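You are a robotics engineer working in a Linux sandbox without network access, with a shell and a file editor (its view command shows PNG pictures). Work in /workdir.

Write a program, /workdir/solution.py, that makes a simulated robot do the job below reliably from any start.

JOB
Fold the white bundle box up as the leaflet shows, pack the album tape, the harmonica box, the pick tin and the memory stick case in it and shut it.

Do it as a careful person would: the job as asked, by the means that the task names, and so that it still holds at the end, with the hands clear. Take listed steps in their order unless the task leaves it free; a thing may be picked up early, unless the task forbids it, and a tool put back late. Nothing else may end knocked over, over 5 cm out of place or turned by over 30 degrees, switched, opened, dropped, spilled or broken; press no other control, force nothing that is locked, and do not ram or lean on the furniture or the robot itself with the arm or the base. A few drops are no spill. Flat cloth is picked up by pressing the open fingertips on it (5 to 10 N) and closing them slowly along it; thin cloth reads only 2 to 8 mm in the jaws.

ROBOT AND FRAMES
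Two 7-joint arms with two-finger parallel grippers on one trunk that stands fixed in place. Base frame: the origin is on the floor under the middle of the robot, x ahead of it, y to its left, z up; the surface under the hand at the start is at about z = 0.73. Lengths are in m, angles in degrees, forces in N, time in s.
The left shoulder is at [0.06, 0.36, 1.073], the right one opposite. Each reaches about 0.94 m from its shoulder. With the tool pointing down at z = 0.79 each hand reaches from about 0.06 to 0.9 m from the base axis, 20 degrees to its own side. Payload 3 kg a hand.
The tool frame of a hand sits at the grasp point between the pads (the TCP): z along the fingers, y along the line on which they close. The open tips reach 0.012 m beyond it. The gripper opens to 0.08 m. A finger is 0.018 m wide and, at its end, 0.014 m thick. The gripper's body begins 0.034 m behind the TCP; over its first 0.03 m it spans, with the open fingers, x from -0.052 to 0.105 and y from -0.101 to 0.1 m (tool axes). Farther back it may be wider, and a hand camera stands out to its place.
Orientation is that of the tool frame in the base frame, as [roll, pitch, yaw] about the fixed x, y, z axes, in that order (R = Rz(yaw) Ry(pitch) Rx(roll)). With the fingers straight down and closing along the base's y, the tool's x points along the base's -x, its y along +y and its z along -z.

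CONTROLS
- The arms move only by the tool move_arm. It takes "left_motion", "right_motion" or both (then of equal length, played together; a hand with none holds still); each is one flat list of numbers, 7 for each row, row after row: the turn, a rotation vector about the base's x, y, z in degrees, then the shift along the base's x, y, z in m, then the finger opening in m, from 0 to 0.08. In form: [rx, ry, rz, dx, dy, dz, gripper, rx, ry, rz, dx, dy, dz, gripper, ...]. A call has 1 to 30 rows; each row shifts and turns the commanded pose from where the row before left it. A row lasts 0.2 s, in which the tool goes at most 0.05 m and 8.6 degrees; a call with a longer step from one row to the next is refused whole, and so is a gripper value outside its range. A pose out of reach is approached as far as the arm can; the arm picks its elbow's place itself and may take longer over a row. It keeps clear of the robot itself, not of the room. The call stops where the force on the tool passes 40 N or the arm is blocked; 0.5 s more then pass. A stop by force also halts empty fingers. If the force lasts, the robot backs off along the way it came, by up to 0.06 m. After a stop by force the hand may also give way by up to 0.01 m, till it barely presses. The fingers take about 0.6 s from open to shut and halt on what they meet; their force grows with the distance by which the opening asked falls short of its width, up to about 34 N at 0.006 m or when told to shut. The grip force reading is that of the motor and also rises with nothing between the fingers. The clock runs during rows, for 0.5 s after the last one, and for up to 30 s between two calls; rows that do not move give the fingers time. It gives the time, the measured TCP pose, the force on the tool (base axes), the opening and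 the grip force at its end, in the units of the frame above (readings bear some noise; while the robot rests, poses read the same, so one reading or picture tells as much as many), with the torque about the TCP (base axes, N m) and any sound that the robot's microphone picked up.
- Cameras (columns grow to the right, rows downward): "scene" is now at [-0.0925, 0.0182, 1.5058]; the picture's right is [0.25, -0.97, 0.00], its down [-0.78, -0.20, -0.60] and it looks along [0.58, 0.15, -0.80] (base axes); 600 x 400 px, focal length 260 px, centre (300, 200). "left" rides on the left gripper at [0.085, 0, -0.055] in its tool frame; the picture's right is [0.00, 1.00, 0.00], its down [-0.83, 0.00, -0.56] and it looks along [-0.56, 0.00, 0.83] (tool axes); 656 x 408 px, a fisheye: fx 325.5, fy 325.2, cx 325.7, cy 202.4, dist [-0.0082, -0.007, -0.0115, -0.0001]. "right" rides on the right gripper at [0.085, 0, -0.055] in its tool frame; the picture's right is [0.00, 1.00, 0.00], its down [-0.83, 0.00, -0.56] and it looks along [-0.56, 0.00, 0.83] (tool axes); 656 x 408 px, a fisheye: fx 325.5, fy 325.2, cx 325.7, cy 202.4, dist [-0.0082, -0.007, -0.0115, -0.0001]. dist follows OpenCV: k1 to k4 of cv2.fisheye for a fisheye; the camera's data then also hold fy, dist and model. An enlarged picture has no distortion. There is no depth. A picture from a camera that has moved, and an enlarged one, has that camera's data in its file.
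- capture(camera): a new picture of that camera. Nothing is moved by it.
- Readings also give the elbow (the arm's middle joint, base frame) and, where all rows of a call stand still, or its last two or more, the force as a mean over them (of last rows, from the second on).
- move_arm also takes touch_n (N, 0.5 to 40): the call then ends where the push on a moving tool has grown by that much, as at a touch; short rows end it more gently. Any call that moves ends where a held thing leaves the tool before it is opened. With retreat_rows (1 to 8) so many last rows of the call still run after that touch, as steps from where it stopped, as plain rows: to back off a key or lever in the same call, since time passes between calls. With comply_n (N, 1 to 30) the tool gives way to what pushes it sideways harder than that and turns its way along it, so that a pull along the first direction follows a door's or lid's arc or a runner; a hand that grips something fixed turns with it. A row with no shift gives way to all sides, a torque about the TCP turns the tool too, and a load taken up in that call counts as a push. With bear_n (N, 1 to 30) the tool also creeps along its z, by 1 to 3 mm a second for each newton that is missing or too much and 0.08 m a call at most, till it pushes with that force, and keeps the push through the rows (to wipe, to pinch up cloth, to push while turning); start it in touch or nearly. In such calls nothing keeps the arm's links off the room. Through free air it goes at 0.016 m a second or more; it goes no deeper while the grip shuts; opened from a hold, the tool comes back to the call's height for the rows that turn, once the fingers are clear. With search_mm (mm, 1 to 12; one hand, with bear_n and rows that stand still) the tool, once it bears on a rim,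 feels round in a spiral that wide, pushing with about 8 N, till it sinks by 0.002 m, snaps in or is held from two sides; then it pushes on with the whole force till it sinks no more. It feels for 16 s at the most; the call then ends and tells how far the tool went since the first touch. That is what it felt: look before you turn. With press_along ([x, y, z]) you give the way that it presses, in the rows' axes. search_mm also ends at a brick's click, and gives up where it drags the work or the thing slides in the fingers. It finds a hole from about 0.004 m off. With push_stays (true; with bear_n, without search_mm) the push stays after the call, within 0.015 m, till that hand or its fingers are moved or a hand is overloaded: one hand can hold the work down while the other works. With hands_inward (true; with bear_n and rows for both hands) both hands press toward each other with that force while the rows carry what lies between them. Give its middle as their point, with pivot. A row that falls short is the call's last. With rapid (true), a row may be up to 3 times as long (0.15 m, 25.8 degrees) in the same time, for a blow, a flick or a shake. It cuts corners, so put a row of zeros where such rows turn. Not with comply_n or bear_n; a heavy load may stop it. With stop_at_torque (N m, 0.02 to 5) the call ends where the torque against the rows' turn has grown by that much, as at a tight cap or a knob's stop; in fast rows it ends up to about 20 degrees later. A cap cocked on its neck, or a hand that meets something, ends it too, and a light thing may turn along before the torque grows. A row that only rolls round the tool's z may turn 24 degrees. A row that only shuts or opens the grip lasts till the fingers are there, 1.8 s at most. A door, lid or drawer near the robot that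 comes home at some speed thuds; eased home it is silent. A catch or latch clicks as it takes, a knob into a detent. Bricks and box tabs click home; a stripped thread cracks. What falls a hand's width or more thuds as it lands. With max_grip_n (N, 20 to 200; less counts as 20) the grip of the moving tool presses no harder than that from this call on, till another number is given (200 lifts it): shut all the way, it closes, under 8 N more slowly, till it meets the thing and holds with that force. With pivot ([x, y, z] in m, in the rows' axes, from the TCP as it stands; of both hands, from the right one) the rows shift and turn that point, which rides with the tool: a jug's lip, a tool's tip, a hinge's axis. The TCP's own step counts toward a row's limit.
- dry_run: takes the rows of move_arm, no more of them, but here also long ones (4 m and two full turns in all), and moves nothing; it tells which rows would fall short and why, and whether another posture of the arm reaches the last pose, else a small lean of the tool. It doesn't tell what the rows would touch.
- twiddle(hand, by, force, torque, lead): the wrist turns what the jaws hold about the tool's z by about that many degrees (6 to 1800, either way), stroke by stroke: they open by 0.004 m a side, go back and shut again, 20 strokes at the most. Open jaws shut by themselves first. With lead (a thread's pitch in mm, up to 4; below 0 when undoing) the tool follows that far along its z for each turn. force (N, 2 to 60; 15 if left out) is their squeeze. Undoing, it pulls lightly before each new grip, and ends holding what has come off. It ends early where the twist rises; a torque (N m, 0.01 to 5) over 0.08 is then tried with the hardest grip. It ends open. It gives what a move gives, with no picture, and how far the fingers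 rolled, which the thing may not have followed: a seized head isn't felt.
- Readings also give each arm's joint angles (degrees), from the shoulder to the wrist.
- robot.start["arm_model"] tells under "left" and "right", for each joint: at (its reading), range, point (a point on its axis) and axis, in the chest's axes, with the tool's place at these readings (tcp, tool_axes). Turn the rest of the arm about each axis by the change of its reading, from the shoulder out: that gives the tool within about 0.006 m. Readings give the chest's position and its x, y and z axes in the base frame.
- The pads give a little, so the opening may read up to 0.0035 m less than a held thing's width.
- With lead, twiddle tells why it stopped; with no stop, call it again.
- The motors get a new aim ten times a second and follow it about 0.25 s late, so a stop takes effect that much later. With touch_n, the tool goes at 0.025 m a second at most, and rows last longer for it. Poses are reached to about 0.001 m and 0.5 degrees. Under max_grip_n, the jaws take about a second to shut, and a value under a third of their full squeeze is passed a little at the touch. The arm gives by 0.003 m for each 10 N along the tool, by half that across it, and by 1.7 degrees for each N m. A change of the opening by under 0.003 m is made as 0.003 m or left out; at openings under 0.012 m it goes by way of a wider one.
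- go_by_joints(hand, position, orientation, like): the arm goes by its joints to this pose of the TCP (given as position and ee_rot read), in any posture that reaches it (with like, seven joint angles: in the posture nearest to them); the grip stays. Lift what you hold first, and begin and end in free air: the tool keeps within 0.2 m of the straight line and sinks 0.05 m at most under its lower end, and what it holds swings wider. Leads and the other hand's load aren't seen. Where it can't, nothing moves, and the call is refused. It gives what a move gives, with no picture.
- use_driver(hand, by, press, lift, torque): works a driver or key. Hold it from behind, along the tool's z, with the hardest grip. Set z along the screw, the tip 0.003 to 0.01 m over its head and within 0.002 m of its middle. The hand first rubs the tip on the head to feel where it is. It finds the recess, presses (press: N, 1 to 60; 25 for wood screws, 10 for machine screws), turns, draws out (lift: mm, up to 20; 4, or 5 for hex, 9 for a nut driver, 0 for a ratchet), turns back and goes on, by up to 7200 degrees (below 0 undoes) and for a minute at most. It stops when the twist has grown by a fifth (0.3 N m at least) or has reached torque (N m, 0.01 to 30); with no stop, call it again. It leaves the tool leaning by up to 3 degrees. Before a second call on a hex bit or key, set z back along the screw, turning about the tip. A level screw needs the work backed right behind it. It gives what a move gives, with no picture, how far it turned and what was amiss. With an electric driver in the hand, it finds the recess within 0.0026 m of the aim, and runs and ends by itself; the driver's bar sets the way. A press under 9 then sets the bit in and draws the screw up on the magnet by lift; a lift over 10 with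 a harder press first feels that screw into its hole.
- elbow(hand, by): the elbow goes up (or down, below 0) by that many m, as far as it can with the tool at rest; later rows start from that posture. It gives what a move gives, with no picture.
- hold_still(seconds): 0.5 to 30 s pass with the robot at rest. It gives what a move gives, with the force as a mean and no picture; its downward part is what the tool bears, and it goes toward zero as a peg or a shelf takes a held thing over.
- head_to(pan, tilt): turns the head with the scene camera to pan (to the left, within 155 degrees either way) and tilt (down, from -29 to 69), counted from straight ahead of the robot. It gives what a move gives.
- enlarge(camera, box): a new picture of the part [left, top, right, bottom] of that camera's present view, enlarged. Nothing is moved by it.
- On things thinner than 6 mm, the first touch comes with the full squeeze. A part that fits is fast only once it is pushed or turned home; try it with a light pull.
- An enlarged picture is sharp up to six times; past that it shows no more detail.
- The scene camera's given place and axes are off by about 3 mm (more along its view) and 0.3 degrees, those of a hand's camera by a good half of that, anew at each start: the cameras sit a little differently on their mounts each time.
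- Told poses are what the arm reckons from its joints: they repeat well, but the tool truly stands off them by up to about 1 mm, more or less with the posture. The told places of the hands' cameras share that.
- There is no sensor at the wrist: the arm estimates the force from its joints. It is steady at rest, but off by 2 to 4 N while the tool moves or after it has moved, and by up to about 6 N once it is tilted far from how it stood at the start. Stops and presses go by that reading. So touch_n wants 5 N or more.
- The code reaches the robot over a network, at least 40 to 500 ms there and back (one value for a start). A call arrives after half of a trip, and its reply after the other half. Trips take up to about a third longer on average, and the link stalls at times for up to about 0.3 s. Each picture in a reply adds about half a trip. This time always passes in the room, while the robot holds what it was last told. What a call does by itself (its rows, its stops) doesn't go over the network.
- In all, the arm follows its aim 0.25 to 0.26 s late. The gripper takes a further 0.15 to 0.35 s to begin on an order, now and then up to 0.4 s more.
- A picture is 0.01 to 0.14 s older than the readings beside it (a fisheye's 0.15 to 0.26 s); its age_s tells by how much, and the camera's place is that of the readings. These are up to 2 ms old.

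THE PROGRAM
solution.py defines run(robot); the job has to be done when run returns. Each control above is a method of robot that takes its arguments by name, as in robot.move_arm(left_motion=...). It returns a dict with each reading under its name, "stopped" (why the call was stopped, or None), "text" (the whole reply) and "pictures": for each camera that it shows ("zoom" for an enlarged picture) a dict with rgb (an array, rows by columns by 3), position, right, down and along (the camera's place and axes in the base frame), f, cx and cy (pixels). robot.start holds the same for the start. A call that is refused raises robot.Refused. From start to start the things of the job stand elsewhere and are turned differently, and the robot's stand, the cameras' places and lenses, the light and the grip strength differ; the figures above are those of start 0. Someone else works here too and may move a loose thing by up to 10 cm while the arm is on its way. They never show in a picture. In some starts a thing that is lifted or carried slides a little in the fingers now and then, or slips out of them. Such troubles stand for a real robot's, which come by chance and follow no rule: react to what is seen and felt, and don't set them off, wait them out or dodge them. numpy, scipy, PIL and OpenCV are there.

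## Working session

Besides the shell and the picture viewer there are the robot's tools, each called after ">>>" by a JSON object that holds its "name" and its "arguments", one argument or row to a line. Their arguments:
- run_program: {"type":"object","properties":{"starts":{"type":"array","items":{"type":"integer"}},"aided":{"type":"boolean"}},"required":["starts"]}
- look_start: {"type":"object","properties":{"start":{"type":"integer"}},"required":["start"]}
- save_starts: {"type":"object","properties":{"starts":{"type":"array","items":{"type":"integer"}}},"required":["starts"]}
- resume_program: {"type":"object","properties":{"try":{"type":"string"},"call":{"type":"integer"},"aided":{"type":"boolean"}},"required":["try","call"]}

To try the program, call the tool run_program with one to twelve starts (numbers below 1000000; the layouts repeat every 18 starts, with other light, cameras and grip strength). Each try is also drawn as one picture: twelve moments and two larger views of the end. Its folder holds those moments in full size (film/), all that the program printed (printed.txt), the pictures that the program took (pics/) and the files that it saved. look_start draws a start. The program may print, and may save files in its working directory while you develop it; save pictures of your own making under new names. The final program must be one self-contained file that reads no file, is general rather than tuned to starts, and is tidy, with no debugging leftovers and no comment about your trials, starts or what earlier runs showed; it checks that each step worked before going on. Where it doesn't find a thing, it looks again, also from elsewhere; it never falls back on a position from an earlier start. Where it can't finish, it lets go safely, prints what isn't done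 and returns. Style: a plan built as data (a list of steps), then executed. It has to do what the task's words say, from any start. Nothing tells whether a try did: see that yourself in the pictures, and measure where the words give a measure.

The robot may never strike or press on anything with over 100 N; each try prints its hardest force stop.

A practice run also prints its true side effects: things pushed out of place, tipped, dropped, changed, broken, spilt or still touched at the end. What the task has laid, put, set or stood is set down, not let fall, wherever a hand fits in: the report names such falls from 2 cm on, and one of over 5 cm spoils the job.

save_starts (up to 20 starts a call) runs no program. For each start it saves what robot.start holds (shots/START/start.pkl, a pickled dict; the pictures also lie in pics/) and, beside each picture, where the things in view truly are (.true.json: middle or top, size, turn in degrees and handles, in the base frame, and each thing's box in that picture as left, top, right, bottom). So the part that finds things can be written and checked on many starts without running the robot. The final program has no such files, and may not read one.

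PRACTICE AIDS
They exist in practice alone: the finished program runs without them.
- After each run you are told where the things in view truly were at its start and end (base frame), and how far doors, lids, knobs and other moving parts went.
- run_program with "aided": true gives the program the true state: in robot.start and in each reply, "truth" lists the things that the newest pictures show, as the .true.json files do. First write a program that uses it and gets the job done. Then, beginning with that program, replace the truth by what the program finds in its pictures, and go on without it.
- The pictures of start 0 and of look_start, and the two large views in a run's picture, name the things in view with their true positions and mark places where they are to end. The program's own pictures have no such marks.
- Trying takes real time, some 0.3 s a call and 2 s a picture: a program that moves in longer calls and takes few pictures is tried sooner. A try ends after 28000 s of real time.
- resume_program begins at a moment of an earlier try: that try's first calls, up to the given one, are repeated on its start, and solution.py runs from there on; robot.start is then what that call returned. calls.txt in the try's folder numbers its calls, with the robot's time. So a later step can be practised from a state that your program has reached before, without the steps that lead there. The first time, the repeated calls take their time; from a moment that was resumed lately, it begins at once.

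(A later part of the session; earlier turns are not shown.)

>>> {"name": "run_program", "arguments": {
  "starts": [216,223,226],
  "aided": true
}}

```text
start 216: the program ran to its end; ended at 503 s after 296 calls; force stops 0; side effects: none; picture: runs/126_start216/film.png
truly, at the start (base frame, m): white bundle box middle [0.558, 0.235, 0.731], turned 19.0 degrees; album tape middle [0.609, -0.096, 0.773], turned -91.0 degrees; white bundle box inside top [0.558, 0.237, 0.733], turned 19.0 degrees; harmonica box middle [0.519, -0.093, 0.751], turned -91.0 degrees; pick tin middle [0.435, -0.041, 0.748], turned -91.0 degrees; memory stick case middle [0.433, -0.136, 0.747], turned -91.0 degrees; bundle goods board middle [0.514, -0.093, 0.742], turned -91.0 degrees; white bundle box front wall middle [0.595, 0.129, 0.731], turned to -0.0 degrees (shut 90.0, open 0.0); white bundle box right side middle [0.683, 0.278, 0.731], turned to 0.0 degrees (shut 90.0, open 0.0); white bundle box wall top middle [0.604, 0.101, 0.731], turned to -0.0 degrees (shut 90.0, open 0.0); white bundle box right front ear middle [0.719, 0.171, 0.731], turned to -0.0 degrees (shut 90.0, open 0.0); white bundle box inner wall middle [0.613, 0.075, 0.731], turned to -0.0 degrees (shut 90.0, open 0.0); box leaflet middle [0.872, 0.237, 0.863], turned -86.0 degrees; white bundle box back wall middle [0.522, 0.341, 0.731], turned to -0.0 degrees (shut 90.0, open 0.0); white bundle box left side middle [0.433, 0.192, 0.731], turned to 0.0 degrees (shut 90.0, open 0.0); white bundle box right back ear middle [0.647, 0.383, 0.731], turned to 0.0 degrees (shut 90.0, open 0.0)
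truly, at the end (base frame, m): white bundle box middle [0.51, 0.138, 0.731], turned 5.0 degrees; album tape middle [0.481, 0.112, 0.741], turned -175.0 degrees; white bundle box inside top [0.51, 0.139, 0.733], turned 5.0 degrees; harmonica box middle [0.473, 0.187, 0.745], turned -175.0 degrees; pick tin middle [0.435, -0.041, 0.748], turned -91.0 degrees; memory stick case middle [0.433, -0.136, 0.747], turned -91.0 degrees; white bundle box lid flap middle [0.486, 0.393, 0.881], turned to 56.5 degrees (shut 90.0, open 0.0); white bundle box left back ear middle [0.424, 0.216, 0.757], turned to 85.1 degrees (shut 90.0, open 0.0); white bundle box back wall middle [0.5, 0.245, 0.746], turned to 33.1 degrees (shut 90.0, open 0.0); white bundle box left side middle [0.404, 0.128, 0.757], turned to 89.8 degrees (shut 90.0, open 0.0); white bundle box left lid wing middle [0.392, 0.312, 0.827], turned to 90.5 degrees (shut 90.0, open 0.0); white bundle box lid middle [0.492, 0.331, 0.81], turned to 4.9 degrees (shut 90.0, open 0.0); white bundle box right back ear middle [0.58, 0.23, 0.757], turned to 86.6 degrees (shut 90.0, open 0.0); white bundle box wall top middle [0.518, 0.055, 0.783], turned to 87.1 degrees (shut 90.0, open 0.0); white bundle box inner wall middle [0.518, 0.058, 0.758], turned to 92.1 degrees (shut 90.0, open 0.0); white bundle box right lid wing middle [0.592, 0.33, 0.827], turned to 97.8 degrees (shut 90.0, open 0.0)
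truly, parts that move: white bundle box front wall turns from 90 (shut) to 0 (open) degrees: -0 at the start, -0.1 to 91 on the way, 89.4 at the end; white bundle box right side turns from 90 (shut) to 0 (open) degrees: 0 at the start, 0 to 135.9 on the way, 90.1 at the end; white bundle box wall top turns from 90 (shut) to 0 (open) degrees: -0 at the start, -0 to 97.4 on the way, 87.1 at the end; white bundle box right front ear turns from 90 (shut) to 0 (open) degrees: -0 at the start, -2 to 172 on the way, 89.6 at the end; white bundle box inner wall turns from 90 (shut) to 0 (open) degrees: -0 at the start, -0 to 112.1 on the way, 92.1 at the end; white bundle box back wall turns from 90 (shut) to 0 (open) degrees: -0 at the start, -0.2 to 33.8 on the way, 33.1 at the end; white bundle box left side turns from 90 (shut) to 0 (open) degrees: 0 at the start, 0 to 140.8 on the way, 89.8 at the end; white bundle box right back ear turns from 90 (shut) to 0 (open) degrees: 0 at the start, -2.1 to 162.9 on the way, 86.6 at the end
END ns=90 fs=90 nfe=90 ffe=90 nbe=85 fbe=87 front=89 top=87 inner=92 back=33 lid=5 nw=90 fw=98 flap=56

start 223: the program ran to its end; ended at 709 s after 386 calls; force stops 0; side effects: none; picture: runs/126_start223/film.png
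truly, at the start (base frame, m): white bundle box middle [0.458, 0.266, 0.731], turned -11.0 degrees; album tape middle [0.531, -0.107, 0.773], turned -95.0 degrees; white bundle box inside top [0.458, 0.268, 0.733], turned -11.0 degrees; harmonica box middle [0.441, -0.098, 0.751], turned -95.0 degrees; pick tin middle [0.361, -0.041, 0.748], turned -95.0 degrees; memory stick case middle [0.352, -0.135, 0.747], turned -95.0 degrees; box leaflet middle [0.748, 0.263, 0.863], turned -91.0 degrees; white bundle box right back ear middle [0.608, 0.351, 0.731], turned to 0.0 degrees (shut 90.0, open 0.0); white bundle box right side middle [0.587, 0.242, 0.731], turned to 0.0 degrees (shut 90.0, open 0.0); white bundle box back wall middle [0.479, 0.377, 0.731], turned to -0.0 degrees (shut 90.0, open 0.0); white bundle box right lid wing middle [0.619, 0.462, 0.731], turned to 0.0 degrees (shut 90.0, open 0.0); white bundle box lid middle [0.499, 0.482, 0.731], turned to 0.0 degrees (shut 90.0, open 0.0); white bundle box right front ear middle [0.566, 0.131, 0.731], turned to -0.0 degrees (shut 90.0, open 0.0); bundle goods board middle [0.436, -0.098, 0.742], turned -95.0 degrees; white bundle box front wall middle [0.437, 0.156, 0.731], turned to -0.0 degrees (shut 90.0, open 0.0); white bundle box left back ear middle [0.349, 0.401, 0.731], turned to 0.0 degrees (shut 90.0, open 0.0)
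truly, at the end (base frame, m): white bundle box middle [0.497, 0.136, 0.731], turned 5.0 degrees; album tape middle [0.465, 0.113, 0.741], turned -175.0 degrees; white bundle box inside top [0.496, 0.138, 0.733], turned 5.0 degrees; harmonica box middle [0.457, 0.186, 0.745], turned -175.0 degrees; pick tin middle [0.361, -0.041, 0.748], turned -95.0 degrees; memory stick case middle [0.352, -0.135, 0.747], turned -95.0 degrees; white bundle box lid flap middle [0.475, 0.389, 0.884], turned to 56.9 degrees (shut 90.0, open 0.0); white bundle box left back ear middle [0.411, 0.215, 0.757], turned to 85.0 degrees (shut 90.0, open 0.0); white bundle box back wall middle [0.487, 0.244, 0.746], turned to 33.9 degrees (shut 90.0, open 0.0); white bundle box left side middle [0.39, 0.127, 0.757], turned to 89.6 degrees (shut 90.0, open 0.0); white bundle box left lid wing middle [0.381, 0.31, 0.829], turned to 95.8 degrees (shut 90.0, open 0.0); white bundle box lid middle [0.48, 0.328, 0.811], turned to 5.2 degrees (shut 90.0, open 0.0); white bundle box right back ear middle [0.567, 0.228, 0.757], turned to 86.4 degrees (shut 90.0, open 0.0); white bundle box wall top middle [0.504, 0.053, 0.783], turned to 81.3 degrees (shut 90.0, open 0.0); white bundle box inner wall middle [0.503, 0.057, 0.758], turned to 97.8 degrees (shut 90.0, open 0.0); white bundle box right lid wing middle [0.58, 0.327, 0.829], turned to 98.0 degrees (shut 90.0, open 0.0)
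truly, parts that move: white bundle box right back ear turns from 90 (shut) to 0 (open) degrees: 0 at the start, -3.2 to 161.2 on the way, 86.4 at the end; white bundle box right side turns from 90 (shut) to 0 (open) degrees: 0 at the start, 0 to 136.6 on the way, 89.5 at the end; white bundle box back wall turns from 90 (shut) to 0 (open) degrees: -0 at the start, -0.2 to 34.1 on the way, 33.9 at the end; white bundle box right lid wing turns from 90 (shut) to 0 (open) degrees: 0 at the start, 0 to 167.1 on the way, 98 at the end; white bundle box lid turns from 90 (shut) to 0 (open) degrees: 0 at the start, -0.7 to 20.7 on the way, 5.2 at the end; white bundle box right front ear turns from 90 (shut) to 0 (open) degrees: -0 at the start, -3.1 to 171 on the way, 89.6 at the end; white bundle box front wall turns from 90 (shut) to 0 (open) degrees: -0 at the start, -0.1 to 91.1 on the way, 89.5 at the end; white bundle box left back ear turns from 90 (shut) to 0 (open) degrees: 0 at the start, -13.9 to 158.4 on the way, 85 at the end
 ! start the near side's crease: the card has sprung back
 ! start the near side's crease: the card has sprung back
 ! start the near side's crease: the card has sprung back
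5 TROUBLE at call 107
 ! raise the sides: could not start the near side's crease
 ! start the near side's crease: the card has sprung back
END ns=90 fs=90 nfe=90 ffe=90 nbe=85 fbe=86 front=90 top=81 inner=98 back=34 lid=5 nw=96 fw=98 flap=57

start 226: the program ran to its end; ended at 607 s after 293 calls; force stops 0; side effects: none; picture: runs/126_start226/film.png
truly, at the start (base frame, m): white bundle box middle [0.561, 0.186, 0.731], turned 27.0 degrees; album tape middle [0.685, -0.1, 0.773], turned -74.0 degrees; white bundle box inside top [0.56, 0.188, 0.733], turned 27.0 degrees; harmonica box middle [0.599, -0.124, 0.751], turned -74.0 degrees; pick tin middle [0.503, -0.099, 0.748], turned -74.0 degrees; memory stick case middle [0.529, -0.19, 0.747], turned -74.0 degrees; bundle goods board middle [0.594, -0.126, 0.742], turned -74.0 degrees; white bundle box right back ear middle [0.627, 0.346, 0.731], turned to 0.0 degrees (shut 90.0, open 0.0); white bundle box back wall middle [0.51, 0.286, 0.731], turned to -0.0 degrees (shut 90.0, open 0.0); white bundle box right side middle [0.679, 0.247, 0.731], turned to 0.0 degrees (shut 90.0, open 0.0); white bundle box right lid wing middle [0.567, 0.44, 0.731], turned to 0.0 degrees (shut 90.0, open 0.0); white bundle box lid middle [0.46, 0.381, 0.731], turned to -0.0 degrees (shut 90.0, open 0.0); white bundle box right front ear middle [0.73, 0.147, 0.731], turned to -0.0 degrees (shut 90.0, open 0.0); white bundle box front wall middle [0.613, 0.086, 0.731], turned to -0.0 degrees (shut 90.0, open 0.0); white bundle box left back ear middle [0.393, 0.225, 0.731], turned to 0.0 degrees (shut 90.0, open 0.0); box leaflet middle [0.898, 0.269, 0.863], turned -95.0 degrees
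truly, at the end (base frame, m): white bundle box middle [0.527, 0.129, 0.731], turned 5.0 degrees; album tape middle [0.496, 0.103, 0.741], turned -175.0 degrees; white bundle box inside top [0.527, 0.13, 0.733], turned 5.0 degrees; harmonica box middle [0.489, 0.177, 0.745], turned -176.0 degrees; pick tin middle [0.503, -0.099, 0.748], turned -74.0 degrees; memory stick case middle [0.529, -0.19, 0.747], turned -74.0 degrees; white bundle box lid flap middle [0.505, 0.38, 0.884], turned to 58.1 degrees (shut 90.0, open 0.0); white bundle box left back ear middle [0.442, 0.207, 0.757], turned to 85.7 degrees (shut 90.0, open 0.0); white bundle box back wall middle [0.517, 0.236, 0.746], turned to 33.6 degrees (shut 90.0, open 0.0); white bundle box left side middle [0.421, 0.119, 0.757], turned to 90.1 degrees (shut 90.0, open 0.0); white bundle box left lid wing middle [0.41, 0.301, 0.829], turned to 91.4 degrees (shut 90.0, open 0.0); white bundle box lid middle [0.51, 0.32, 0.811], turned to 5.7 degrees (shut 90.0, open 0.0); white bundle box right back ear middle [0.597, 0.219, 0.757], turned to 88.0 degrees (shut 90.0, open 0.0); white bundle box wall top middle [0.534, 0.045, 0.783], turned to 82.7 degrees (shut 90.0, open 0.0); white bundle box inner wall middle [0.534, 0.049, 0.758], turned to 96.4 degrees (shut 90.0, open 0.0); white bundle box left front ear middle [0.458, 0.039, 0.757], turned to 89.6 degrees (shut 90.0, open 0.0)
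truly, parts that move: white bundle box right back ear turns from 90 (shut) to 0 (open) degrees: 0 at the start, -4.4 to 163.7 on the way, 88 at the end; white bundle box back wall turns from 90 (shut) to 0 (open) degrees: -0 at the start, -0.1 to 34.5 on the way, 33.6 at the end; white bundle box right side turns from 90 (shut) to 0 (open) degrees: 0 at the start, 0 to 137.5 on the way, 90 at the end; white bundle box right lid wing turns from 90 (shut) to 0 (open) degrees: 0 at the start, 0 to 166.6 on the way, 98.1 at the end; white bundle box lid turns from 90 (shut) to 0 (open) degrees: -0 at the start, -0.8 to 20.6 on the way, 5.7 at the end; white bundle box right front ear turns from 90 (shut) to 0 (open) degrees: -0 at the start, -4.3 to 171.2 on the way, 89.6 at the end; white bundle box front wall turns from 90 (shut) to 0 (open) degrees: -0 at the start, -0.1 to 91 on the way, 89.5 at the end; white bundle box left back ear turns from 90 (shut) to 0 (open) degrees: 0 at the start, -15.3 to 158.9 on the way, 85.7 at the end
END ns=90 fs=90 nfe=90 ffe=90 nbe=86 fbe=88 front=90 top=83 inner=96 back=34 lid=6 nw=91 fw=98 flap=58
```

```bash
cd /workdir; awk '/== 5 /,/== 6 /' /workdir/runs/126_start223/log.txt | cut -c1-220 | head -150
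```

```text
== 5 start the near side's crease (call 53)
   54 move t71.9 l p[137.1  72.6  46.5] f[-0.2  0.2  0.4] g80.2/0 r p[-134.1   50.8   45. ] f[ 0.6 -1.1 -1.1] g74.1/0 
   55 move t73.2 l p[134.7  71.8  21.7] f[ 0.5 -1.6  0.9] g80.2/0 r p[-132.8   50.7   20. ] f[ 0.2 -1.7  0.1] g74.1/0 
   56 move t74.4 l p[127.6  72.2  17.6] f[ 0.5 -1.   0.7] g80.2/0 r p[-124.6   50.2   16.4] f[-0.6 -1.6 -0.4] g74.1/0 
   57 move t75.7 l p[126.7  71.8  15.4] f[-0.1 -1.2  2.1] g80.2/0 r p[-124.5   50.6   14.4] f[-0.7 -3.1  2.5] g74.1/0 
   58 move t77.2 l p[120.3  72.6  15.6] f[ 2.  -0.9  0.5] g80.2/0 r p[-120.6   51.    14.5] f[-5.7 -3.3  3.9] g74.9/3 
   59 move t78.9 l p[119.9  72.1  14.5] f[ 9.  -0.8  8.7] g80.2/0 r p[-120.1   51.1   14.4] f[-11.3  -3.2   2.6] g75.2/6 
   60 move t81.0 l p[120.3  72.1  14.6] f[10.8 -0.8  8.7] g80.2/0 r p[-119.2   51.6   22.5] f[-14.8  -1.8  -1.5] g76.0/8 
   61 move t82.7 l p[122.4  72.1  14.7] f[17.4 -0.2  5.7] g80.2/1 r p[-116.5   51.3   28.5] f[-19.3  -1.7  -1.7] g76.4/9 
   62 move t84.5 l p[122.9  72.3  15.2] f[19.  -0.5  5.7] g80.2/0 r p[-114.8   52.3   34.8] f[-20.1  -1.5  -0.7] g76.4/10 
   63 move t85.9 l p[123.1  72.3  15.2] f[19.5 -0.6  5.8] g80.2/0 r p[-113.9   52.6   38.5] f[-21.2  -2.2   0.1] g76.8/11 
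   64 move t88.3 l p[118.9  71.9  14.8] f[7.3 0.1 5.5] g80.2/1 r p[-121.6   50.3   29.9] f[-3.  -1.1 -2.7] g74.5/2 
   65 move t89.6 l p[120.6  71.5  15.7] f[ 0.2 -0.9  0.8] g80.2/0 r p[-123.    50.3   30.6] f[-0.5 -1.2 -1.6] g74.1/0 
   66 move t91.2 l p[137.2  72.3  24.7] f[-1.5 -0.8 -0.2] g80.2/0 r p[-135.2   50.1   25.7] f[-0.5 -1.9 -0.3] g74.1/0 
   67 move t92.1 l p[136.5  71.9  55.8] f[-0.5 -0.4 -0.8] g80.2/0 r p[-135.2   50.4   53.1] f[ 0.8 -0.5 -1.8] g74.1/0 
   68 move t94.0 l p[136.6  72.   55.8] f[-0.2 -0.2 -0.2] g80.2/0 r p[-139.4 -125.2   61.1] f[-0.7 -0.1 -0.5] g60.4/0 
   LOOK n97-0 d0.4 3s 71 err -0.3 -0.3 yaw 0.3/0 ns=2~4/1
 !! start the near side's crease: the card has sprung back
   72 move t99.6 l p[136.9  72.   46.4] f[-0.  -0.7  0.4] g80.2/0 r p[-136.2   49.4   44.2] f[-0.8 -1.5 -2.1] g74.5/0 
   73 move t100.8 l p[134.7  71.8  20.7] f[-0.7  0.   0. ] g80.2/0 r p[-134.    50.4   18.9] f[-0.8 -1.2  0. ] g74.5/0 
   74 move t102.1 l p[127.9  72.4  17.7] f[ 0.2 -0.3  0. ] g80.2/0 r p[-125.4   50.7   16.2] f[-0.9 -1.1 -1. ] g74.5/0 
   75 move t103.4 l p[127.2  72.5  15.2] f[-0.8  0.6  0.8] g79.8/0 r p[-125.6   51.    14.2] f[-1.4 -0.4  3. ] g74.5/0 
   76 move t104.9 l p[120.   72.3  15.7] f[ 0.   0.3 -0.5] g80.2/0 r p[-121.5   51.2   14.1] f[-4.6 -1.2  3.6] g74.9/2 
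   77 move t106.6 l p[119.6  71.7  13.9] f[ 5.9 -0.6  8.1] g80.2/0 r p[-121.    51.3   14. ] f[-9.6 -1.3  4. ] g75.2/5 
   78 move t108.7 l p[119.7  71.7  14.2] f[ 7.1 -1.1  9. ] g80.2/0 r p[-119.8   50.7   21.6] f[-12.9  -1.7  -1.5] g76.0/8 
   79 move t110.4 l p[121.4  72.2  14.6] f[13.1 -0.3  7.3] g80.2/0 r p[-117.    50.7   28.2] f[-17.6  -2.7  -1.7] g76.4/9 
   80 move t112.0 l p[122.8  72.1  14.8] f[17.1 -0.1  6.3] g80.2/0 r p[-115.1   51.4   33.9] f[-20.8  -2.3  -1. ] g76.8/10 
   81 move t113.5 l p[123.1  72.1  14.9] f[17.9 -0.2  6.2] g80.2/0 r p[-113.5   51.4   37.9] f[-22.2  -2.7  -0.6] g76.8/11 
   82 move t115.8 l p[118.7  72.   14.8] f[ 5.8 -0.3  3.5] g80.2/0 r p[-121.6   50.2   30.3] f[-2.8 -1.4 -1. ] g74.5/1 
   83 move t117.1 l p[120.5  72.2  15.5] f[-0.7 -0.3 -0.9] g80.2/0 r p[-123.6   50.2   30.8] f[-0.5 -1.7 -1.5] g74.5/0 
   84 move t118.7 l p[137.7  72.3  24.2] f[-1.4  0.   0.1] g80.2/0 r p[-136.1   50.5   25.9] f[ 0.4 -1.7 -2.2] g74.5/0 
   85 move t119.8 l p[137.1  72.   55.5] f[ 0.3 -0.   0.7] g80.2/0 r p[-135.9   50.    53.9] f[-0.  -2.  -1.1] g74.5/0 
   86 move t121.6 l p[137.   72.1  55.5] f[ 0.5 -0.1  0.1] g80.2/0 r p[-139.2 -125.3   61.3] f[-0.5 -0.8  0.4] g60.4/0 
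   LOOK n113-1 d0.3 2s 89 err -0.9 -0.5 yaw 0.5/1 ns=3~5/1
 !! start the near side's crease: the card has sprung back
   90 move t126.3 l p[137.5  71.1  45.7] f[0.  0.5 0. ] g80.2/0 r p[-136.3   50.    43.8] f[-0.2 -1.1 -1.1] g74.5/0 
   91 move t127.6 l p[134.7  71.8  21.2] f[-0.1 -0.6 -0.1] g80.2/0 r p[-134.3   50.7   19.5] f[ 0.4 -1.1  0.3] g74.5/0 
   92 move t128.9 l p[127.9  72.1  17.5] f[ 0.6  0.7 -0.2] g80.2/0 r p[-126.7   50.1   15.1] f[-0.9 -1.2  0.3] g74.5/0 
   93 move t130.2 l p[127.1  71.9  15.4] f[0.1 0.5 0.6] g80.2/0 r p[-126.7   50.3   12.6] f[-0.6 -1.6  1.4] g74.1/0 
   94 move t131.6 l p[121.3  72.3  15.3] f[ 2.7 -0.   0. ] g80.2/0 r p[-123.6   50.    12.3] f[-8.9 -2.5  0.6] g74.9/3 
   95 move t133.3 l p[120.8  72.1  14.1] f[7.2 0.1 9. ] g80.2/0 r p[-123.5   50.    12.3] f[-10.5  -3.7   0.8] g74.9/3 
   96 move t135.4 l p[120.9  72.1  14.3] f[7.4 0.  9.7] g80.2/0 r p[-118.9   50.5   23.4] f[-9.1 -1.8 -2.9] g75.2/5 
   97 move t137.1 l p[121.1  72.1  14.5] f[ 8.3 -0.5 10.1] g80.2/0 r p[-117.7   51.    28.5] f[-15.   -1.5  -2.7] g76.0/8 
   98 move t138.8 l p[123.1  72.3  14.6] f[14.  -0.4  8.4] g80.2/0 r p[-114.5   51.3   34.2] f[-18.3  -1.4  -1.4] g76.4/10 
   99 move t140.9 l p[121.3  72.5  13.9] f[7.4 0.8 9. ] g80.2/0 r p[-101.    49.8   40.4] f[-0.9 -2.3 -1.5] g74.5/0 
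   100 move t143.2 l p[119.2  72.5  14.3] f[ 6.1 -0.1  6.2] g80.2/0 r p[-120.5   50.3   31.6] f[ 0.2 -2.4 -1.1] g74.5/0 
   101 move t144.4 l p[121.6  72.1  15.2] f[-1.   0.1  1.9] g79.8/0 r p[-124.1   49.8   30.9] f[-0.1 -1.6 -1.1] g74.5/0 
   102 move t146.1 l p[137.1  71.5  23.8] f[-0.4 -0.8 -0.6] g80.2/0 r p[-136.4   50.5   26.3] f[ 0.9 -1.   0.1] g74.5/0 
   103 move t147.0 l p[137.2  71.7  55. ] f[-1.6 -0.1  0.2] g80.2/0 r p[-136.    49.7   53.7] f[ 0.8 -1.4 -1.6] g74.5/0 
   104 move t148.8 l p[137.3  71.5  55. ] f[-1.9 -1.   0.7] g80.2/0 r p[-139.  -125.5   61. ] f[ 0.4 -0.1 -1.1] g60.4/0 
   LOOK n110-0 d0.3 2s 107 err -0.8 -0.0 yaw 0.1/0 ns=3~5/0
 !! start the near side's crease: the card has sprung back
 @ [] could not start the near side's crease
 !! raise the sides: could not start the near side's crease
   108 move t155.3 l p[139.7  70.9  55. ] f[-1.8 -1.1  0.9] g80.2/0 r p[-138.2 -128.1  188.8] f[-0.6 -2.4 -1.6] g70.3/0 
   109 move t158.3 l p[142.9  70.9 189.9] f[ 0.2 -1.3 -0.6] g80.2/0 r p[-138.5 -127.8  189.1] f[-0.5 -2.  -1.9] g70.3/0 
   110 go_b t165.5 l p[ 70.3 249.9 249.8] f[ 0.1 -0.  -0.2] g80.2/0 r p[-138.6 -127.9  189.1] f[-0.1 -0.9 -0.8] g70.3/0 
   111 move t166.9 l p[ 69.7 249.7 250.3] f[-0.7 -0.6 -0.1] g60.0/0 r p[-138.5 -127.9  189.2] f[ 0.1 -0.7 -0.7] g70.3/0 
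   112 go_b t169.5 l p[ 69.7 249.7 250.3] f[-1.5 -0.2 -0.3] g60.0/0 r p[ -30.3 -130.1  209.9] f[ 0.1 -1.6 -1.5] g70.3/0 
   113 move t170.9 l p[ 69.6 249.7 250.3] f[-1.5 -0.1 -0.4] g60.0/0 r p[ -30.3 -130.1  209.9] f[ 0.4 -2.2 -1.8] g60.4/0 
   LOOK n273-2 d0.3 9s 116 err -0.3 0.3 yaw 0.0/0 ns=3~14/0 fs=17~1/?
== 3 reach the sides (call 116)
   117 go_b t187.3 l p[133.3  49.8 100.2] f[-1.4 -0.3  0.4] g60.0/0 r p[ -30.5 -130.5  209.9] f[ 0.6 -1.3 -1.8] g60.4/0 
   118 move t188.7 l p[132.9  50.3 100.7] f[-0.7 -0.3  0.4] g76.0/0 r p[ -30.5 -130.5  209.9] f[ 0.6 -1.1 -1.7] g60.4/0 
   119 go_b t190.7 l p[132.8  50.5 100.7] f[-0.7  0.1 -0.2] g76.0/0 r p[-142.3  -58.7   97.1] f[ 0.4 -2.4 -1.5] g60.4/0 
   120 move t191.7 l p[132.9  50.3 100.6] f[-0.8  0.2 -0.3] g76.0/0 r p[-142.1  -59.2   97.2] f[ 0.3 -3.2 -0.8] g60.4/0 
   121 move t193.0 l p[132.8  50.3 100.7] f[-0.7  0.   0.3] g76.0/0 r p[-143.1   31.    63. ] f[-0. -2. -1.] g60.4/0 
== 4 start the far side's crease (call 121)
== 5 start the near side's crease (call 121)
   122 move t194.3 l p[136.5  72.3  45.6] f[-0.9 -0.6  0.3] g80.2/0 r p[-134.4   50.3   45. ] f[-0.7 -1.6 -0.5] g74.5/0 
   123 move t195.6 l p[134.8  71.9  21.1] f[-0.6 -0.5  0.5] g80.2/0 r p[-132.8   50.1   21. ] f[-1.  -1.9 -1.6] g74.5/0 
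   124 move t196.9 l p[127.3  72.3  17.4] f[ 0.1 -0.9  0.2] g80.2/0 r p[-124.9   49.2   17. ] f[-0.6 -1.7 -0.8] g74.5/0 
   125 move t198.2 l p[127.2  72.5  15.4] f[-0.5 -0.8  0.4] g79.8/0 r p[-124.1   50.2   13.4] f[-1.4 -1.  -0.2] g74.5/0 
   126 move t199.7 l p[119.7  72.5  15.4] f[ 0.7 -1.3  0.9] g80.2/0 r p[-121.3   50.    13.7] f[-9.3 -2.7 -0.2] g75.2/4 
   127 move t201.4 l p[119.2  72.2  14.2] f[ 8.8 -2.   8.3] g80.2/0 r p[-121.    50.1   13.6] f[-12.9  -2.8   0.4] g75.6/6 
   128 move t203.4 l p[119.5  72.2  14.4] f[ 9.6 -2.6  9.1] g80.2/0 r p[-119.7   51.    23.3] f[-15.1  -2.4  -2.4] g76.4/8 
   129 move t205.1 l p[120.9  72.7  14.9] f[13.5 -2.   8.6] g80.2/0 r p[-117.7   51.5   29.8] f[-19.9  -2.3  -2.5] g76.8/9 
   130 move t206.8 l p[122.   73.2  15. ] f[16.6 -1.4  7.8] g80.2/0 r p[-115.8   51.5   35.7] f[-21.1  -2.5  -1. ] g76.8/10 
   131 move t208.3 l p[122.4  73.3  15. ] f[17.3 -1.3  7.5] g80.2/0 r p[-114.5   51.1   38.7] f[-21.8  -2.8  -1.3] g76.8/11 
   132 move t210.3 l p[118.3  73.   14.8] f[ 8.1 -0.4  4.8] g80.2/0 r p[-121.9   49.4   30.4] f[-4.3 -0.5 -1.2] g74.9/3 
   133 move t211.6 l p[119.8  72.1  16.1] f[-0.8 -0.5 -0.3] g80.2/0 r p[-122.5   50.    31.3] f[ 0.1 -1.4 -1. ] g74.5/0 
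   134 move t213.3 l p[136.6  72.   24.2] f[-2.  -0.6 -1. ] g80.2/0 r p[-134.7   50.4   26.4] f[ 0.8 -1.6 -0.7] g74.5/0 
   135 move t214.1 l p[136.7  72.2  55.2] f[-0.7 -0.9  0.1] g80.2/0 r p[-135.1   49.6   54.2] f[ 0.2 -0.8 -0.5] g74.5/0 
   136 move t216.0 l p[136.5  72.2  56.1] f[-0.5 -0.6  0.1] g80.2/0 r p[-137.7 -125.8   61.1] f[ 1.6 -0.5 -1.1] g60.4/0 
   LOOK n102-0 d0.4 3s 139 err -0.8 -0.3 yaw -0.0/0 ns=3~7/1
 !! start the near side's crease: the card has sprung back
   140 move t221.5 l p[137.2  72.   45.9] f[-0.4 -0.2  0.1] g80.2/0 r p[-134.8   49.6   44.6] f[ 1.6 -1.2 -0.5] g74.5/0 
   141 move t222.8 l p[134.4  72.6  20.8] f[-1.5 -0.2 -0.6] g80.2/0 r p[-133.3   50.2   20.1] f[ 1.3 -1.  -2.3] g74.5/0 
   142 move t224.0 l p[127.8  72.4  18. ] f[-1.2 -0.1 -0.9] g80.2/0 r p[-124.9   49.6   15.5] f[-0.5 -1.3 -1.7] g74.5/0 
   143 move t225.3 l p[127.5  72.1  15.4] f[-1.5  0.2  1.2] g79.8/0 r p[-125.2   49.8   12.9] f[-0.1 -1.7 -1.2] g74.5/0 
   144 move t226.8 l p[121.6  72.8  15.6] f[2.4 0.  0.6] g80.2/0 r p[-119.1   50.1   12.9] f[-3.  -1.4 -1.8] g74.9/2 
   145 move t228.4 l p[121.1  72.9  14.3] f[ 8.  -0.6  8.2] g80.2/0 r p[-118.6   50.5   12.8] f[-12.2  -1.6  -0.6] g75.6/5 
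   146 move t230.8 l p[121.7  73.   14.4] f[10.1 -0.7  8. ] g80.2/0 r p[-117.1   50.3   22.3] f[-15.   -1.5  -1.8] g76.4/8 
   147 move t232.4 l p[123.5  73.3  14.8] f[14.5 -0.4  7.2] g80.2/0 r p[-114.9   50.6   29.1] f[-18.1  -1.2  -1.4] g76.8/9 
   148 move t234.1 l p[124.7  73.6  14.7] f[17.6 -0.1  6.1] g80.2/0 r p[-112.4   51.    34.9] f[-20.3  -2.5  -0.1] g76.8/10 
   149 move t235.5 l p[124.8  73.5  14.6] f[18.7 -1.3  5.4] g80.2/1 r p[-109.7   51.    39. ] f[-17.2  -2.5   1.1] g76.4/8 
   150 move t237.8 l p[119.6  73.1  14.3] f[ 6.7 -0.2  5.7] g80.2/0 r p[-119.7   49.2   31. ] f[-0.7 -1.3 -1.3] g74.5/0 
   151 move t239.1 l p[121.9  73.1  15.9] f[-0.6 -0.2 -0.3] g80.2/0 r p[-123.1   50.    30.7] f[ 0.2  0.8 -1.1] g74.5/0 
   152 move t240.7 l p[136.9  72.1  24.1] f[-1.9  0.4 -1.5] g80.2/0 r p[-135.2   49.7   25.8] f[ 0.6 -1.  -0.1] g74.5/0 
   153 move t241.8 l p[136.   72.7  56. ] f[-0.7 -1.3 -0.6] g80.2/0 r p[-134.9   49.1   54.1] f[-0.1 -2.6 -0.6] g74.5/0 
   154 move t243.6 l p[136.5  72.8  55.7] f[-1.  -1.2 -0.7] g80.2/0 r p[-138.7 -126.    60.9] f[ 1.4 -1.4  0.7] g59.7/0 
   LOOK n111-0 d0.3 1s 157 err -1.0 -1.0 yaw 0.1/0 ns=11~3/14
== 6 turn the hands (call 157)
```

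```bash
cd /workdir/dev; wc -l src/*.py; cat src/a_head.py src/b_box.py
```

```text
   46 src/a_head.py
   89 src/b_box.py
  261 src/c_vision.py
   24 src/d_table.py
  128 src/e_goods.py
  189 src/f_arms.py
  718 src/g_job.py
   93 src/h_plan.py
 1548 total
"""Folds the bundle box from its flat blank, packs four things in it and shuts it.

Lengths are in mm and angles in degrees; heights count from the table top. The box's frame has
its origin in the middle of the floor panel, u across the box (away from the robot) and v toward
the lid (to the robot's left). "Far" is the side at +u, "near" the side at -u.
"""
import re
import time
from collections import Counter, namedtuple
from contextlib import suppress

import cv2
import numpy as np
from scipy import ndimage
from scipy.spatial.transform import Rotation

TABLE_Z = 730.0


class Trouble(Exception):
    """A step broke off on its way."""


class Unfinished(Trouble):
    """A step ran to its end, but did not bring about what it should."""


def sin(angle):
    return np.sin(np.radians(angle))


def cos(angle):
    return np.cos(np.radians(angle))


def turn(axis, angle):
    return Rotation.from_euler(axis, angle, degrees=True)


def unit(vectors):
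    return vectors / (np.linalg.norm(vectors, axis=-1, keepdims=True) + 1e-9)


def dot(a, b):
    return (a * b).sum(-1)


# ---------------------------------------------------------------- the box

CARD = 3.0
FAR, NEAR = 1, -1
SIDE_NAME = {FAR: "far", NEAR: "near"}


class Panel:
    """A convex piece of the flat blank. Its outline starts with its hinge to the parent."""

    def __init__(self, parent, outline, creases=()):
        self.parent = parent
        corners = np.c_[np.array(outline, float), np.full(len(outline), CARD / 2)]
        edges = np.roll(corners, -1, 0) - corners
        outward = unit(np.cross(edges, [0, 0, 1]))
        outward *= np.sign(dot(outward, corners - corners.mean(0)))[:, None]
        self.hinge, self.axis = corners[0], np.cross([0, 0, 1], outward[0])
        self.normals = np.vstack([outward, [0, 0, 1], [0, 0, -1]])
        self.offsets = np.r_[dot(outward, corners), CARD, 0]
        marks = []
        for i, edge in enumerate(edges):
            count = int(np.linalg.norm(edge) // 8)
            marks += [(corners[i] + edge * (k + 0.5) / count, unit(edge), outward[i],
                       i > 0 and i not in creases) for k in range(count)]
        self.marks, self.along, self.outward, self.cut = map(np.array, zip(*marks))


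def band(v0, half0, v1, half1):
    return [(-half0, v0), (half0, v0), (half1, v1), (-half1, v1)]


def make_panels():
    panels = {
        "floor": Panel(None, band(-86.5, 106.5, 86.5, 106.5), (1, 2, 3)),
        "front": Panel("floor", band(-86.5, 106.5, -137.4, 106.5), (2,)),
        "top": Panel("front", band(-137.4, 104, -144.5, 104), (2,)),
        "inner": Panel("top", band(-144.5, 103.5, -193.2, 100.5)),
        "back": Panel("floor", band(86.5, 106.5, 137.5, 106.5), (2,)),
        "lid": Panel("back", band(137.5, 102, 300.5, 102), (1, 2, 3)),
        "flap": Panel("lid", band(300.5, 97, 343.5, 85)),
    }
    side = np.array([(106.5, -83.3), (106.5, 83.3), (157.5, 83.3), (157.5, -83.3)])
    ear = np.array([(109.5, 83.3), (155.5, 83.3), (155.5, 123), (145.5, 142.5), (109.5, 142.5)])
    wing = np.array([(102, 144), (102, 293), (144.5, 283), (144.5, 200), (137, 170), (120, 147)])
    for sign, name in SIDE_NAME.items():
        panels[f"{name} side"] = Panel("floor", side * (sign, 1), (1, 3))
        panels[f"{name} back ear"] = Panel(f"{name} side", ear * (sign, 1))
        panels[f"{name} front ear"] = Panel(f"{name} side", ear * (sign, -1))
        panels[f"{name} wing"] = Panel("lid", wing * (sign, 1))
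    return panels


PANELS = make_panels()


def placed_panels(state):
    """Turn and shift of each panel, for a state that holds x, y, yaw and the creases' angles."""
    placed = {None: (turn("z", state["yaw"]).as_matrix(), np.array([state["x"], state["y"], 0]))}
    for name, panel in PANELS.items():
        rot, shift = placed[panel.parent]
        fold = cv2.Rodrigues(panel.axis * np.radians(state.get(name, 0.0)))[0]
        placed[name] = (rot @ fold, shift + rot @ (panel.hinge - fold @ panel.hinge))
    return placed


def edge_marks(placed):
    """Points along all panels' edges, with the directions along, outward and up from the card."""
    parts = []
    for name, panel in PANELS.items():
        rot, shift = placed[name]
        parts.append((panel.marks @ rot.T + shift, panel.along @ rot.T, panel.outward @ rot.T,
                      np.tile(rot[:, 2], (len(panel.marks), 1)), panel.cut))
    return [np.concatenate(part) for part in zip(*parts)]


def first_hits(placed, eye, points):
    """Where the rays from the eye first meet the box; 1 is at the points, inf is nowhere."""
    first = np.full(len(points), np.inf)
    for name, panel in PANELS.items():
        rot, shift = placed[name]
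        normals = panel.normals @ rot.T
        rate = (points - eye) @ normals.T + 1e-9
        reach = (panel.offsets - normals @ (eye - shift)) / rate
        enter = np.where(rate < 0, reach, 0).max(1)
        leave = np.where(rate > 0, reach, np.inf).min(1)
        first = np.where(enter < leave, np.minimum(first, enter), first)
    return first
```

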